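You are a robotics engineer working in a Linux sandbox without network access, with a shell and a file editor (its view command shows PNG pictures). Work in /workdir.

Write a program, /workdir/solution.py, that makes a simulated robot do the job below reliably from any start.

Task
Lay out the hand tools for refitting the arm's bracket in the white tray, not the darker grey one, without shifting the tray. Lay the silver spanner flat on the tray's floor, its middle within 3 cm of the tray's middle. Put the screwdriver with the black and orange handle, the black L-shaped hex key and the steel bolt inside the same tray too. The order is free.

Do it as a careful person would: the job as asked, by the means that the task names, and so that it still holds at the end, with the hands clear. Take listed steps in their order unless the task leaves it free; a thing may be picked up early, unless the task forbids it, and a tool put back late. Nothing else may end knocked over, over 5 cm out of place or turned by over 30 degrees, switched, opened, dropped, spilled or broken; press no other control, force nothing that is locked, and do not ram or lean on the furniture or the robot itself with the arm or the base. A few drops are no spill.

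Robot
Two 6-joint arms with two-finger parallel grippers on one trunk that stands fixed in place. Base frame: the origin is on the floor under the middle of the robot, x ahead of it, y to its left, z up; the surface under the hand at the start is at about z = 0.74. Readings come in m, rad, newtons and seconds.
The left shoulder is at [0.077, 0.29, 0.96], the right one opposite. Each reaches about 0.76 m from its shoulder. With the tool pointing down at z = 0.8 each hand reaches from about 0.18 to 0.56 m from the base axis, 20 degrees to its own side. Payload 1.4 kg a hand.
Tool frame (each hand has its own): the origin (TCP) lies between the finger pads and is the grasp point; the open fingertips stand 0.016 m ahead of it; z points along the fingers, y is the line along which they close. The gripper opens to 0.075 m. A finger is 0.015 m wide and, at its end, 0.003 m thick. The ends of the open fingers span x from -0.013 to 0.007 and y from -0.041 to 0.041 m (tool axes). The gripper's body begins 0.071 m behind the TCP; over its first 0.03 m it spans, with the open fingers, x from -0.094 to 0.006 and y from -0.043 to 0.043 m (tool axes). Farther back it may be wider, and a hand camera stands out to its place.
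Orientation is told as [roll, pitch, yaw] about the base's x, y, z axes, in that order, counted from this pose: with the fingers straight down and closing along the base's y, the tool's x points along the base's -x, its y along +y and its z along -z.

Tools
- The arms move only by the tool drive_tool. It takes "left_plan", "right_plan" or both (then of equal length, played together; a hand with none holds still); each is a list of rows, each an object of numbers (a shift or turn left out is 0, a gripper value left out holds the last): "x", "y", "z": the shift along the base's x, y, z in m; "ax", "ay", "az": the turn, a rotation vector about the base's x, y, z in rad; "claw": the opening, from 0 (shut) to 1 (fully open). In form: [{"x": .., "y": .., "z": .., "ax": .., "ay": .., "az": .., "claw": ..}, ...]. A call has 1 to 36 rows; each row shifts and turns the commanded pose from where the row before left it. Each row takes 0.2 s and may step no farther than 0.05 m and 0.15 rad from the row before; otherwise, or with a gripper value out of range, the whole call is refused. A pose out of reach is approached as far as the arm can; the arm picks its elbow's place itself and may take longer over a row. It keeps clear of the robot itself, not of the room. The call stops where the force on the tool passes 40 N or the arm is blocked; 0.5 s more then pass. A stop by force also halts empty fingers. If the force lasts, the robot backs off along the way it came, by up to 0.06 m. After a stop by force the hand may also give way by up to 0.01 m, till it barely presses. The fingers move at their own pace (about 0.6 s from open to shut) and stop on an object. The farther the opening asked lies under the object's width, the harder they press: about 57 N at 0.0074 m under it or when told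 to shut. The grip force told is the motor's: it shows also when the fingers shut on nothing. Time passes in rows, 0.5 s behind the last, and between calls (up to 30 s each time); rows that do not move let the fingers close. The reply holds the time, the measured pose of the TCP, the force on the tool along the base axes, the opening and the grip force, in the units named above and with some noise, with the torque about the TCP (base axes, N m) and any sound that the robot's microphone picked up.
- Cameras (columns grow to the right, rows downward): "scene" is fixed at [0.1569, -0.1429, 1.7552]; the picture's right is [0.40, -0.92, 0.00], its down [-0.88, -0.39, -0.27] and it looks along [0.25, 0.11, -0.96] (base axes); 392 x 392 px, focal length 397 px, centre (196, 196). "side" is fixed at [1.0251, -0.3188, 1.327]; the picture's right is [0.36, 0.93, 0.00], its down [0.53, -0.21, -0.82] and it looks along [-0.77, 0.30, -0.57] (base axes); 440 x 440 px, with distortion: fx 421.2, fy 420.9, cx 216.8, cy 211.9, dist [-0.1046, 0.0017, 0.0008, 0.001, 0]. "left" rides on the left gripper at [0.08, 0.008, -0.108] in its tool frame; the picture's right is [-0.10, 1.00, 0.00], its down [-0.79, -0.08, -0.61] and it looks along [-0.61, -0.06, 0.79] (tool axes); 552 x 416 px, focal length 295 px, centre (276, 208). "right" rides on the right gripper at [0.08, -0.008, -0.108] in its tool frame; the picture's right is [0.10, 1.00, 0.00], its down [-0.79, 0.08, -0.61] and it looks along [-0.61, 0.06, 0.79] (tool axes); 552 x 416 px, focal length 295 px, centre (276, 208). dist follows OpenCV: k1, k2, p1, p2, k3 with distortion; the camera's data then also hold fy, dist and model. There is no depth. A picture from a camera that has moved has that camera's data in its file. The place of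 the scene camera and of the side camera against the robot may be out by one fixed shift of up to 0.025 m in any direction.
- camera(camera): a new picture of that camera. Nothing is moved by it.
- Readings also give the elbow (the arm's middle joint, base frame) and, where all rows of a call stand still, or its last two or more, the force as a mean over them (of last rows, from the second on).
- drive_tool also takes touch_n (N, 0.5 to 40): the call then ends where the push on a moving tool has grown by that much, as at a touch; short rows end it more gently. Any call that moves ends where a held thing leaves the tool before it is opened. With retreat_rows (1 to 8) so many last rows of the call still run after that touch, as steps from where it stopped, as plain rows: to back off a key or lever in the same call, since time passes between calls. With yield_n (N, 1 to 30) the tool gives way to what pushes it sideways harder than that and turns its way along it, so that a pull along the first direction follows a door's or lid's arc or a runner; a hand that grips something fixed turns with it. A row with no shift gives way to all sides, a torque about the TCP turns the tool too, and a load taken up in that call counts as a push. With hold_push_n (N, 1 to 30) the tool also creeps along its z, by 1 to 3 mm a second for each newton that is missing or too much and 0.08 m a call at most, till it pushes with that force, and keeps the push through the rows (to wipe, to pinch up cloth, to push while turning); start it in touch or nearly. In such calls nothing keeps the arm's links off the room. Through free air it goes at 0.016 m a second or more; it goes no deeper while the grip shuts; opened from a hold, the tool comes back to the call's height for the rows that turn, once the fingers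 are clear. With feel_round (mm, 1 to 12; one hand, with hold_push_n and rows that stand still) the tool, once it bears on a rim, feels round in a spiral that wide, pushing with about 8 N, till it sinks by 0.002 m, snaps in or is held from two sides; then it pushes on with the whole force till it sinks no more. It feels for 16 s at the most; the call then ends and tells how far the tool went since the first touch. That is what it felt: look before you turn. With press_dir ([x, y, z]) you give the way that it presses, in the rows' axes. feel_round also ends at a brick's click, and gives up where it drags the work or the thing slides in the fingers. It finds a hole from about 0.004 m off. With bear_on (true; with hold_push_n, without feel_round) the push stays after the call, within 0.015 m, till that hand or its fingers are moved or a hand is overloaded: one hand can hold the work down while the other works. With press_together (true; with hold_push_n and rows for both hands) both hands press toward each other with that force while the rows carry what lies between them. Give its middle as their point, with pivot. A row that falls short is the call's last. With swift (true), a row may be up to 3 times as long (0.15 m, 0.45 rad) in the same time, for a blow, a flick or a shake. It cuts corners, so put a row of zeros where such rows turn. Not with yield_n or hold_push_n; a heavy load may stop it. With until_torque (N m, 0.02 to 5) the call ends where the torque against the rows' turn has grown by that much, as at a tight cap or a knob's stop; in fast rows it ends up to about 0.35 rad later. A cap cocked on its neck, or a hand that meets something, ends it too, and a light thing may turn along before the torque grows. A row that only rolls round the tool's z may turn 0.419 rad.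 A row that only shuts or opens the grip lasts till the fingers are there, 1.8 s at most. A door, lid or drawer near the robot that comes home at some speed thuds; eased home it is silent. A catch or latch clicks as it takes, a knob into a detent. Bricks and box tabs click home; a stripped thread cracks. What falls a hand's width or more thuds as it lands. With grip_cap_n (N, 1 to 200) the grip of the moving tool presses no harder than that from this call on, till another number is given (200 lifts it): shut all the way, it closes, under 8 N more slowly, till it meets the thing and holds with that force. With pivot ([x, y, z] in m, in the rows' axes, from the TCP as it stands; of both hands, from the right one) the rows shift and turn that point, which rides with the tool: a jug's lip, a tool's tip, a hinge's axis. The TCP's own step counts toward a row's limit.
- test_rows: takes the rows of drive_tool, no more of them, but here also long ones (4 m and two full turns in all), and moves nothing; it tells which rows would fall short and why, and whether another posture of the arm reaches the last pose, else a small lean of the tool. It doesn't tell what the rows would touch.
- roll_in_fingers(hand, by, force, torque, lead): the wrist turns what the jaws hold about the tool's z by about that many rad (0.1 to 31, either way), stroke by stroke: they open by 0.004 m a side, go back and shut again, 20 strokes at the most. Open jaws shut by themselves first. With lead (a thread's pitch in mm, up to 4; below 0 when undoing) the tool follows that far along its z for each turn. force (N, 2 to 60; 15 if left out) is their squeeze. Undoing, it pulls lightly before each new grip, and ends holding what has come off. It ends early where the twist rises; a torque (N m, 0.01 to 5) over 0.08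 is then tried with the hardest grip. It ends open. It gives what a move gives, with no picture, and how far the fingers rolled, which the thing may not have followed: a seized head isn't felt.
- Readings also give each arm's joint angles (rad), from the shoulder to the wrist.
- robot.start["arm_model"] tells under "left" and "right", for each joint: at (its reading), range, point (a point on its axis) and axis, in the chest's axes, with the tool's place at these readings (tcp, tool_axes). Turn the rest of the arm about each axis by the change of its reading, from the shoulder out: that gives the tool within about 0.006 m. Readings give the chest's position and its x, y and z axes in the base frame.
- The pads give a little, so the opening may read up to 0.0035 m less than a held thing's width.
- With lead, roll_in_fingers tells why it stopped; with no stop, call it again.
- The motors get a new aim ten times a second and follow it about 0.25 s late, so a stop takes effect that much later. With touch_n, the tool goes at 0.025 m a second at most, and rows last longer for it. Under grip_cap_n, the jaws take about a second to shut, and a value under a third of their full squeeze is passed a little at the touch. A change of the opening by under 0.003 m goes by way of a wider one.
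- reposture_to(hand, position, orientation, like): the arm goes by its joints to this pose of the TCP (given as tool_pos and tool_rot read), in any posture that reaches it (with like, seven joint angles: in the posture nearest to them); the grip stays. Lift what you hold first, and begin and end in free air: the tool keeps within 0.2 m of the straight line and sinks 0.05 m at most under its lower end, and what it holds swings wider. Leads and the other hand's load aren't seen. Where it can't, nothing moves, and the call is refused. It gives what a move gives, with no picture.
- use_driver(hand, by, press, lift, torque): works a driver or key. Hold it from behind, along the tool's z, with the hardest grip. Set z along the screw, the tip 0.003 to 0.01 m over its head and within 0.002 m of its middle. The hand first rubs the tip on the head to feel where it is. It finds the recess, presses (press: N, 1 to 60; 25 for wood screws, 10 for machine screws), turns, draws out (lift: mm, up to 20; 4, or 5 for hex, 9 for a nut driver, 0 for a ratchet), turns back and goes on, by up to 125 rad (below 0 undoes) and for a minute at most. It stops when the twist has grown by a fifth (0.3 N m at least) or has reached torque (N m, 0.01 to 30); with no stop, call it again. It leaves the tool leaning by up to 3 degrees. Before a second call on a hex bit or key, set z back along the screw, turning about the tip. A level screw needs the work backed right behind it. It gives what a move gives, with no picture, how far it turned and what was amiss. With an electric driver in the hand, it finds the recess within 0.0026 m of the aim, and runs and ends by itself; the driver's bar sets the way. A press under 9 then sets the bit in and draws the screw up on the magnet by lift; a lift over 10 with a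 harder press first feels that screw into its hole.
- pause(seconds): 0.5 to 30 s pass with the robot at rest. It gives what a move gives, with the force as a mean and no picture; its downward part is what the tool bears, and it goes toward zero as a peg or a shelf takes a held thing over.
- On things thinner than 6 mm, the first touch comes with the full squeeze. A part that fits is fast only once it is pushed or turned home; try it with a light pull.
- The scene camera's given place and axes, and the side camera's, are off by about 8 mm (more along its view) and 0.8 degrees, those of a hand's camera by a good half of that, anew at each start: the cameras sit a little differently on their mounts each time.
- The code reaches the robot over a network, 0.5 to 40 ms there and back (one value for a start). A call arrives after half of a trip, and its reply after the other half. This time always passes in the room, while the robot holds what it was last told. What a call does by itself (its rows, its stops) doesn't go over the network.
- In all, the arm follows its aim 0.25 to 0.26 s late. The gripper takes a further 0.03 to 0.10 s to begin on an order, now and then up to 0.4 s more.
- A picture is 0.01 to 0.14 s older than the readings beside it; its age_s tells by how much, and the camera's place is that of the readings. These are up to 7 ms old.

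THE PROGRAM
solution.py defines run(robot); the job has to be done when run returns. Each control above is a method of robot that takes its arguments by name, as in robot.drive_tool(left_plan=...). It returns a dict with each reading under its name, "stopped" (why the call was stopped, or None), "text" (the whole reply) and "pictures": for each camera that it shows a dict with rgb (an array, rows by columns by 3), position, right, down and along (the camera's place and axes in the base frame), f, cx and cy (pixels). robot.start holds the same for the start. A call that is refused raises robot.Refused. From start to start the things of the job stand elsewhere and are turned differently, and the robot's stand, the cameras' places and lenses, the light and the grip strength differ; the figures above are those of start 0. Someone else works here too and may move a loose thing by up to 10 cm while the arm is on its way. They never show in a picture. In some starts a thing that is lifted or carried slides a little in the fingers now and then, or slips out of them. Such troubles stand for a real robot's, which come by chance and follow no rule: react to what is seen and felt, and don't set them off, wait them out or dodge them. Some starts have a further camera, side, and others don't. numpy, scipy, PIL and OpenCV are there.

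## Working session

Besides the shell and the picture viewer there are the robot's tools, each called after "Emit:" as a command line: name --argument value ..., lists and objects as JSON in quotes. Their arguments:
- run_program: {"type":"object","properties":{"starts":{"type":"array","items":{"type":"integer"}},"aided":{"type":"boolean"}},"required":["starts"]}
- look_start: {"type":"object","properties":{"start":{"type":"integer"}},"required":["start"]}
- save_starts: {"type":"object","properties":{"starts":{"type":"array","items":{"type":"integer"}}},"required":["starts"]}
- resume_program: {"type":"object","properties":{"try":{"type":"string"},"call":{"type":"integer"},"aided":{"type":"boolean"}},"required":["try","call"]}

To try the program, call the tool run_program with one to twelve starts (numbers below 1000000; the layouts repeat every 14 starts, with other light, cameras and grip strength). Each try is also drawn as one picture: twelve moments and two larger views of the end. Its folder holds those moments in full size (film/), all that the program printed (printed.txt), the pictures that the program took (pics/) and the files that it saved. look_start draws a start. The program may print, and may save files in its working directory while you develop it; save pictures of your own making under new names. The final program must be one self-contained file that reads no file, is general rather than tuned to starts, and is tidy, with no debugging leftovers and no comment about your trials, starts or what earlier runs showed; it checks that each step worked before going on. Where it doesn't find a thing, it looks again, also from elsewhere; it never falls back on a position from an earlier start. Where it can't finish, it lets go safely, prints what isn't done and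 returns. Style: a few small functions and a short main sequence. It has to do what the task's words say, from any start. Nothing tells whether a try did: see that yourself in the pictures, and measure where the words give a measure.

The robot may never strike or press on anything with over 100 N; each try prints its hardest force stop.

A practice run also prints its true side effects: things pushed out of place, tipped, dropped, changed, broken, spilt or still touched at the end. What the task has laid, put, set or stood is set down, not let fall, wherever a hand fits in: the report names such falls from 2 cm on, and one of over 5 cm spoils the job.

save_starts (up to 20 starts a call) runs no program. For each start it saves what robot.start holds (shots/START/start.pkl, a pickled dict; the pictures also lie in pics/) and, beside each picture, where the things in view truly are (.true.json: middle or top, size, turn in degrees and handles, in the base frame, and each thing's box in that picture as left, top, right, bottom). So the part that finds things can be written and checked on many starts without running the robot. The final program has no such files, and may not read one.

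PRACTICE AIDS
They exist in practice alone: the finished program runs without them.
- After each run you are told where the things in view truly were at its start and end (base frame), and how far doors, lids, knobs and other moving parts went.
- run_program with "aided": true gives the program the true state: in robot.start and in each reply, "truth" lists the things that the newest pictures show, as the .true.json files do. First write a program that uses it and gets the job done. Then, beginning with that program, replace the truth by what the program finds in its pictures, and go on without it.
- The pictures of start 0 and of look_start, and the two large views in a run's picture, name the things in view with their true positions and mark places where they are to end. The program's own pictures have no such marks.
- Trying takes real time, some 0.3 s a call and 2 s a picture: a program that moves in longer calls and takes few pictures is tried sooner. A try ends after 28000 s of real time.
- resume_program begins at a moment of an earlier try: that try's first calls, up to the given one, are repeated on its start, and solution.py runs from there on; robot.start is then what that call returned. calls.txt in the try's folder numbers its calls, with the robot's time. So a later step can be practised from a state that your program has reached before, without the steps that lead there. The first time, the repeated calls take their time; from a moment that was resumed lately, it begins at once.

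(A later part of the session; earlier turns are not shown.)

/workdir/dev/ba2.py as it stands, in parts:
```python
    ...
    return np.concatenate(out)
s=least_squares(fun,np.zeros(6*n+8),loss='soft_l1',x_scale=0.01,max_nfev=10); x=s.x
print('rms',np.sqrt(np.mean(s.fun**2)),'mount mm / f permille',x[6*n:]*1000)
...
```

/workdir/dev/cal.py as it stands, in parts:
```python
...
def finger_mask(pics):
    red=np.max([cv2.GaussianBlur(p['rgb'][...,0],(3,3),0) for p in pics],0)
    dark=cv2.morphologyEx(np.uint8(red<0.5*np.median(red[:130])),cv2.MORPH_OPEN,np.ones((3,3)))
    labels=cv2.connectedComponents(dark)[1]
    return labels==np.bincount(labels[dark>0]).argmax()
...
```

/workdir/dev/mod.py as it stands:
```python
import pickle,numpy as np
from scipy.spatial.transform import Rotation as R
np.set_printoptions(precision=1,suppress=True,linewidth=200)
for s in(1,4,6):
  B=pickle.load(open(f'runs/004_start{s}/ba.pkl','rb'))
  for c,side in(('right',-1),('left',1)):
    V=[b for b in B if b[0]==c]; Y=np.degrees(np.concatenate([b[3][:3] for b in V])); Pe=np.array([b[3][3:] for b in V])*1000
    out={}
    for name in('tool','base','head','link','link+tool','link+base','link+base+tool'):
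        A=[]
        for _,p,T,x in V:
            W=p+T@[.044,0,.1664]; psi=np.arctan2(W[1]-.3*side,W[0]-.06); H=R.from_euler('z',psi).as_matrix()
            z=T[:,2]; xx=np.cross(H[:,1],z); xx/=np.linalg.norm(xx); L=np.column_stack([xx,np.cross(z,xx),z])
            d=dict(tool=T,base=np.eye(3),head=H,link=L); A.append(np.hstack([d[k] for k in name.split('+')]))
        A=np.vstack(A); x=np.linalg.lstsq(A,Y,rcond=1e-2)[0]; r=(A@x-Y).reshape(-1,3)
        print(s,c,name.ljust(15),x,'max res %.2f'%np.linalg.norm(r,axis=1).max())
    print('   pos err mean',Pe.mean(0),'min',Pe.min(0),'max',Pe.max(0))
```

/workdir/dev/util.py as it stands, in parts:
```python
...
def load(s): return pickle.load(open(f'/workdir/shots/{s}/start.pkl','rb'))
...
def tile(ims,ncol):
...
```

```bash
cd /workdir; sed -i "s/s=least_squares(fun,np.zeros(6\*n+8),loss='soft_l1',x_scale=0.01,max_nfev=10)/s=least_squares(fun,np.zeros(6*n+8),x_scale=1.0,max_nfev=10); s=least_squares(fun,s.x,loss='soft_l1',max_nfev=8)/" dev/ba2.py; for s in 1 4 6; do python3 dev/ba2.py runs/004_start$s/log.pkl | tail -1; done; python3 dev/mod.py | grep -v "link+base "
```

```text
rms 0.47025623329937183 mount mm / f permille [0. 0. 0. 0. 0. 0. 0. 0.]
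rms 0.5270376399888159 mount mm / f permille [0. 0. 0. 0. 0. 0. 0. 0.]
rms 0.45430631586991077 mount mm / f permille [0. 0. 0. 0. 0. 0. 0. 0.]
1 right tool            [-1.3  1.2  2.4] max res 1.55
1 right base            [-1.8  0.8  2.2] max res 1.59
1 right head            [-1.6  1.4  2.2] max res 1.17
1 right link            [-1.3  1.4  2.4] max res 0.58
1 right link+tool       [-1.2  1.5  1.2 -0.1 -0.1  1.2] max res 0.65
1 right link+base+tool  [-1.1  2.5  1.1  0.2 -1.   0.2 -0.2 -0.1  1.1] max res 0.34
   pos err mean [ 0.1 -2.4 -1.1] min [-2.9 -6.2 -4.6] max [5.7 1.  0.6]
1 left tool            [ 1.1  1.1 -0.5] max res 1.48
1 left base            [ 1.4  0.8 -0.4] max res 1.62
1 left head            [ 1.2  1.3 -0.4] max res 0.87
1 left link            [ 1.1  1.3 -0.5] max res 0.89
1 left link+tool       [ 1.4  1.1 -0.3 -0.3  0.3 -0.3] max res 0.65
1 left link+base+tool  [ 1.   1.8  0.   0.2 -0.9 -0.5 -0.1  0.3  0. ] max res 0.39
   pos err mean [-0.   2.4 -1.9] min [-1.7 -0.9 -4. ] max [ 2.7  6.5 -0.3]
4 right tool            [-0.6 -0.   3. ] max res 1.07
4 right base            [-0.8 -0.4  2.9] max res 1.41
4 right head            [-0.9 -0.   2.9] max res 1.45
4 right link            [-0.5 -0.   3. ] max res 0.89
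4 right link+tool       [-0.3 -0.3  1.5 -0.3  0.3  1.5] max res 0.80
4 right link+base+tool  [ 0.3  1.   1.5 -0.1 -1.5 -0.1 -0.4  0.3  1.5] max res 0.51
   pos err mean [-0.1 -0.7  0.7] min [-3.  -2.9 -1.4] max [3.3 0.8 2.7]
4 left tool            [-0.3 -0.6 -1.5] max res 0.91
4 left base            [-0.2 -0.7 -1.5] max res 0.72
4 left head            [-0.1 -0.7 -1.5] max res 0.90
4 left link            [-0.3 -0.7 -1.5] max res 0.79
4 left link+tool       [-0.1 -0.4 -0.7 -0.2 -0.3 -0.7] max res 0.80
4 left link+base+tool  [-0.8  0.8 -0.7  0.3 -1.4 -0.  -0.1 -0.3 -0.7] max res 0.37
   pos err mean [ 0.1  0.7 -1.5] min [-0.9 -1.1 -3.7] max [ 2.6  2.6 -0.5]
6 right tool            [ 1.3 -1.3  1.4] max res 1.99
6 right base            [ 1.4 -1.3  1.5] max res 1.20
6 right head            [ 1.1 -1.6  1.5] max res 0.98
6 right link            [ 1.3 -1.6  1.4] max res 0.96
6 right link+tool       [ 0.9 -1.8  0.7  0.4  0.3  0.7] max res 0.63
6 right link+base+tool  [ 1.6 -1.1  0.8 -0.5 -1.  -0.4  0.4  0.3  0.8] max res 0.31
   pos err mean [-0.3 -0.3  0.4] min [-2.  -3.5 -1.8] max [0.7 2.1 2.6]
6 left tool            [-0.3  0.8  1.8] max res 0.81
6 left base            [-0.4  0.7  1.7] max res 1.44
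6 left head            [-0.6  0.7  1.7] max res 1.03
6 left link            [-0.4  0.7  1.8] max res 0.95
6 left link+tool       [-0.4  0.4  0.9 -0.   0.3  0.9] max res 0.73
6 left link+base+tool  [-0.9  1.5  0.8  0.1 -1.3  0.2  0.   0.4  0.8] max res 0.34
   pos err mean [ 0.3  0.4 -1.1] min [-0.6 -1.9 -3.5] max [1.5 4.2 0.7]
```

```bash
cd /workdir
cat > dev/vis.py <<'E'
import itertools
from dataclasses import dataclass

import cv2
import numpy as np
from scipy.optimize import least_squares
from scipy.spatial.transform import Rotation

TABLE = 0.74
AREA = ((0.10, -0.68), (0.86, 0.62))
PIXEL = 0.001
TRAY_HALF = np.array([0.15, 0.12])
RIM = 0.035

@dataclass(frozen=True)
class Tool:
    name: str
    height: float
    width: float
    parts: tuple

SPANNER = Tool("spanner", 0.005, 0.012, (
    ("steel", -0.062, 0, 0.058, 0, 0.0055),
    ("steel", -0.081, 0.0075, -0.072, 0.0075, 0.003),
    ("steel", -0.081, -0.0075, -0.072, -0.0075, 0.003),
    ("steel", 0.065, 0.009, 0.080, 0.011, 0.004),
    ("steel", 0.065, -0.010, 0.080, -0.009, 0.004)))
SCREWDRIVER = Tool("screwdriver", 0.0155, 0.033, (
    ("orange", -0.044, -0.006, -0.044, 0.006, 0.009),
    ("black", -0.016, 0, 0.014, 0, 0.014),
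    ("orange", 0.039, -0.002, 0.039, 0.002, 0.010),
    ("any", 0.054, 0, 0.147, 0, 0.0028)))
HEX_KEY = Tool("hex key", 0.0025, 0.005, (
    ("black", -0.052, 0, 0.032, 0, 0.0027),
    ("black", 0.038, 0.006, 0.038, 0.031, 0.0027)))
BOLT = Tool("bolt", 0.008, 0.010, (
    ("steel", -0.021, 0, 0.021, 0, 0.005),
    ("steel", -0.0285, -0.006, -0.0285, 0.006, 0.0037)))
TOOLS=(SPANNER,SCREWDRIVER,HEX_KEY,BOLT)

def axes(picture):
    return np.column_stack([picture["right"], picture["down"], picture["along"]])

def project(picture, points):
    d = (points - picture["position"]) @ axes(picture)
    return d[..., :2] / np.maximum(d[..., 2:], 1e-3) * picture["f"] + (picture["cx"], picture["cy"])

def ramp(value, low, high):
    return np.clip((value - low) / (high - low), 0, 1)

class TopView:
    def __init__(self, picture, area=AREA, table=TABLE):
        self.corner, self.eye, self.table = np.array(area[0]), picture["position"], table
        x, y = np.meshgrid(*(np.arange(a, b, PIXEL, dtype=np.float32) for a, b in zip(*area)), indexing="ij")
        uv = np.float32(project(picture, np.dstack([x, y, np.full_like(x, table)])) - 0.5)
        clear = picture.get("clear", np.ones(picture["rgb"].shape[:2], np.uint8))
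        self.seen = cv2.remap(clear, uv, None, cv2.INTER_NEAREST) > 0
        self.rgb = cv2.remap(picture["rgb"], uv, None, cv2.INTER_LINEAR, borderMode=cv2.BORDER_REFLECT)
        self.cues = {k: np.where(self.seen, 2 * cv2.blur(c, (3, 3)) - 1, 0) for k, c in colour_cues(self.rgb, self.seen).items()}

def colour_cues(rgb, seen):
    level = np.log(rgb + np.float32(8))
    ground = np.log(cv2.medianBlur(rgb, 71) + np.float32(8))
    warm, ground_warm = level[..., 0] - level[..., 2], ground[..., 0] - ground[..., 2]
    light, red = level.mean(2), level[..., 0] - level[..., 1]
    contrast = light - ground.mean(2)
    is_wood = seen & (warm > 0.35) & (warm < 1.1) & (red < 0.45) & (light > 4.2)
    wood_warm, wood_light = np.median(warm[is_wood]), np.median(light[is_wood])
    grey = ramp(wood_warm - warm, 0.25, 0.4) * ramp(warm, -0.5, -0.3) * ramp(red, -0.3, -0.15)
    on_grey = ramp(wood_warm - ground_warm, 0.25, 0.4) * ramp(ground.mean(2) - wood_light, -0.3, -0.1)
    steel = np.maximum(ramp(ground_warm - warm, 0.1, 0.3), on_grey * ramp(abs(contrast), 0.1, 0.3))
    black = ramp(-contrast, 0.35, 0.75)
    orange = ramp(red, 0.38, 0.5) * ramp(-red, -1.1, -0.9) * ramp(warm,0.6,0.8)
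    return {"steel": steel, "black": black, "orange": orange, "any": np.maximum.reduce([steel, black, orange]),
            "pale": grey * ramp(light - wood_light, -0.8, -0.5), "white": grey * ramp(light - wood_light, -0.2, 0.05)}
E
cat > dev/o3.py <<'E'
from util import *
import vis,cal,time
ims=[]
def show(p):
    t=time.time(); v=vis.TopView(p); print(time.time()-t); c={k:np.uint8((x+1)*127) for k,x in v.cues.items()}
    for im in (v.rgb[:,:,::-1]*v.seen[...,None],np.dstack([c['steel'],c['black'],c['orange']]),np.dstack([c['pale'],c['white'],c['white']])):
        ims.append(cv2.resize(im[:700,100:1250],None,fx=.5,fy=.5,interpolation=cv2.INTER_AREA))
show(load(10)['pictures']['scene']); show(load(15)['pictures']['scene'])
for s,c in((3,'right'),(2,'left')):
    p=load(s)['pictures'][c]; p['clear']=np.uint8(cv2.dilate(np.uint8(cal.finger_mask([p])),np.ones((5,5)))==0); show(p)
cv2.imwrite('dev/m1.png',tile(ims,3))
E
python3 dev/o3.py
```

```text
0.23527884483337402
0.18608736991882324
0.17267465591430664
0.16720247268676758
```

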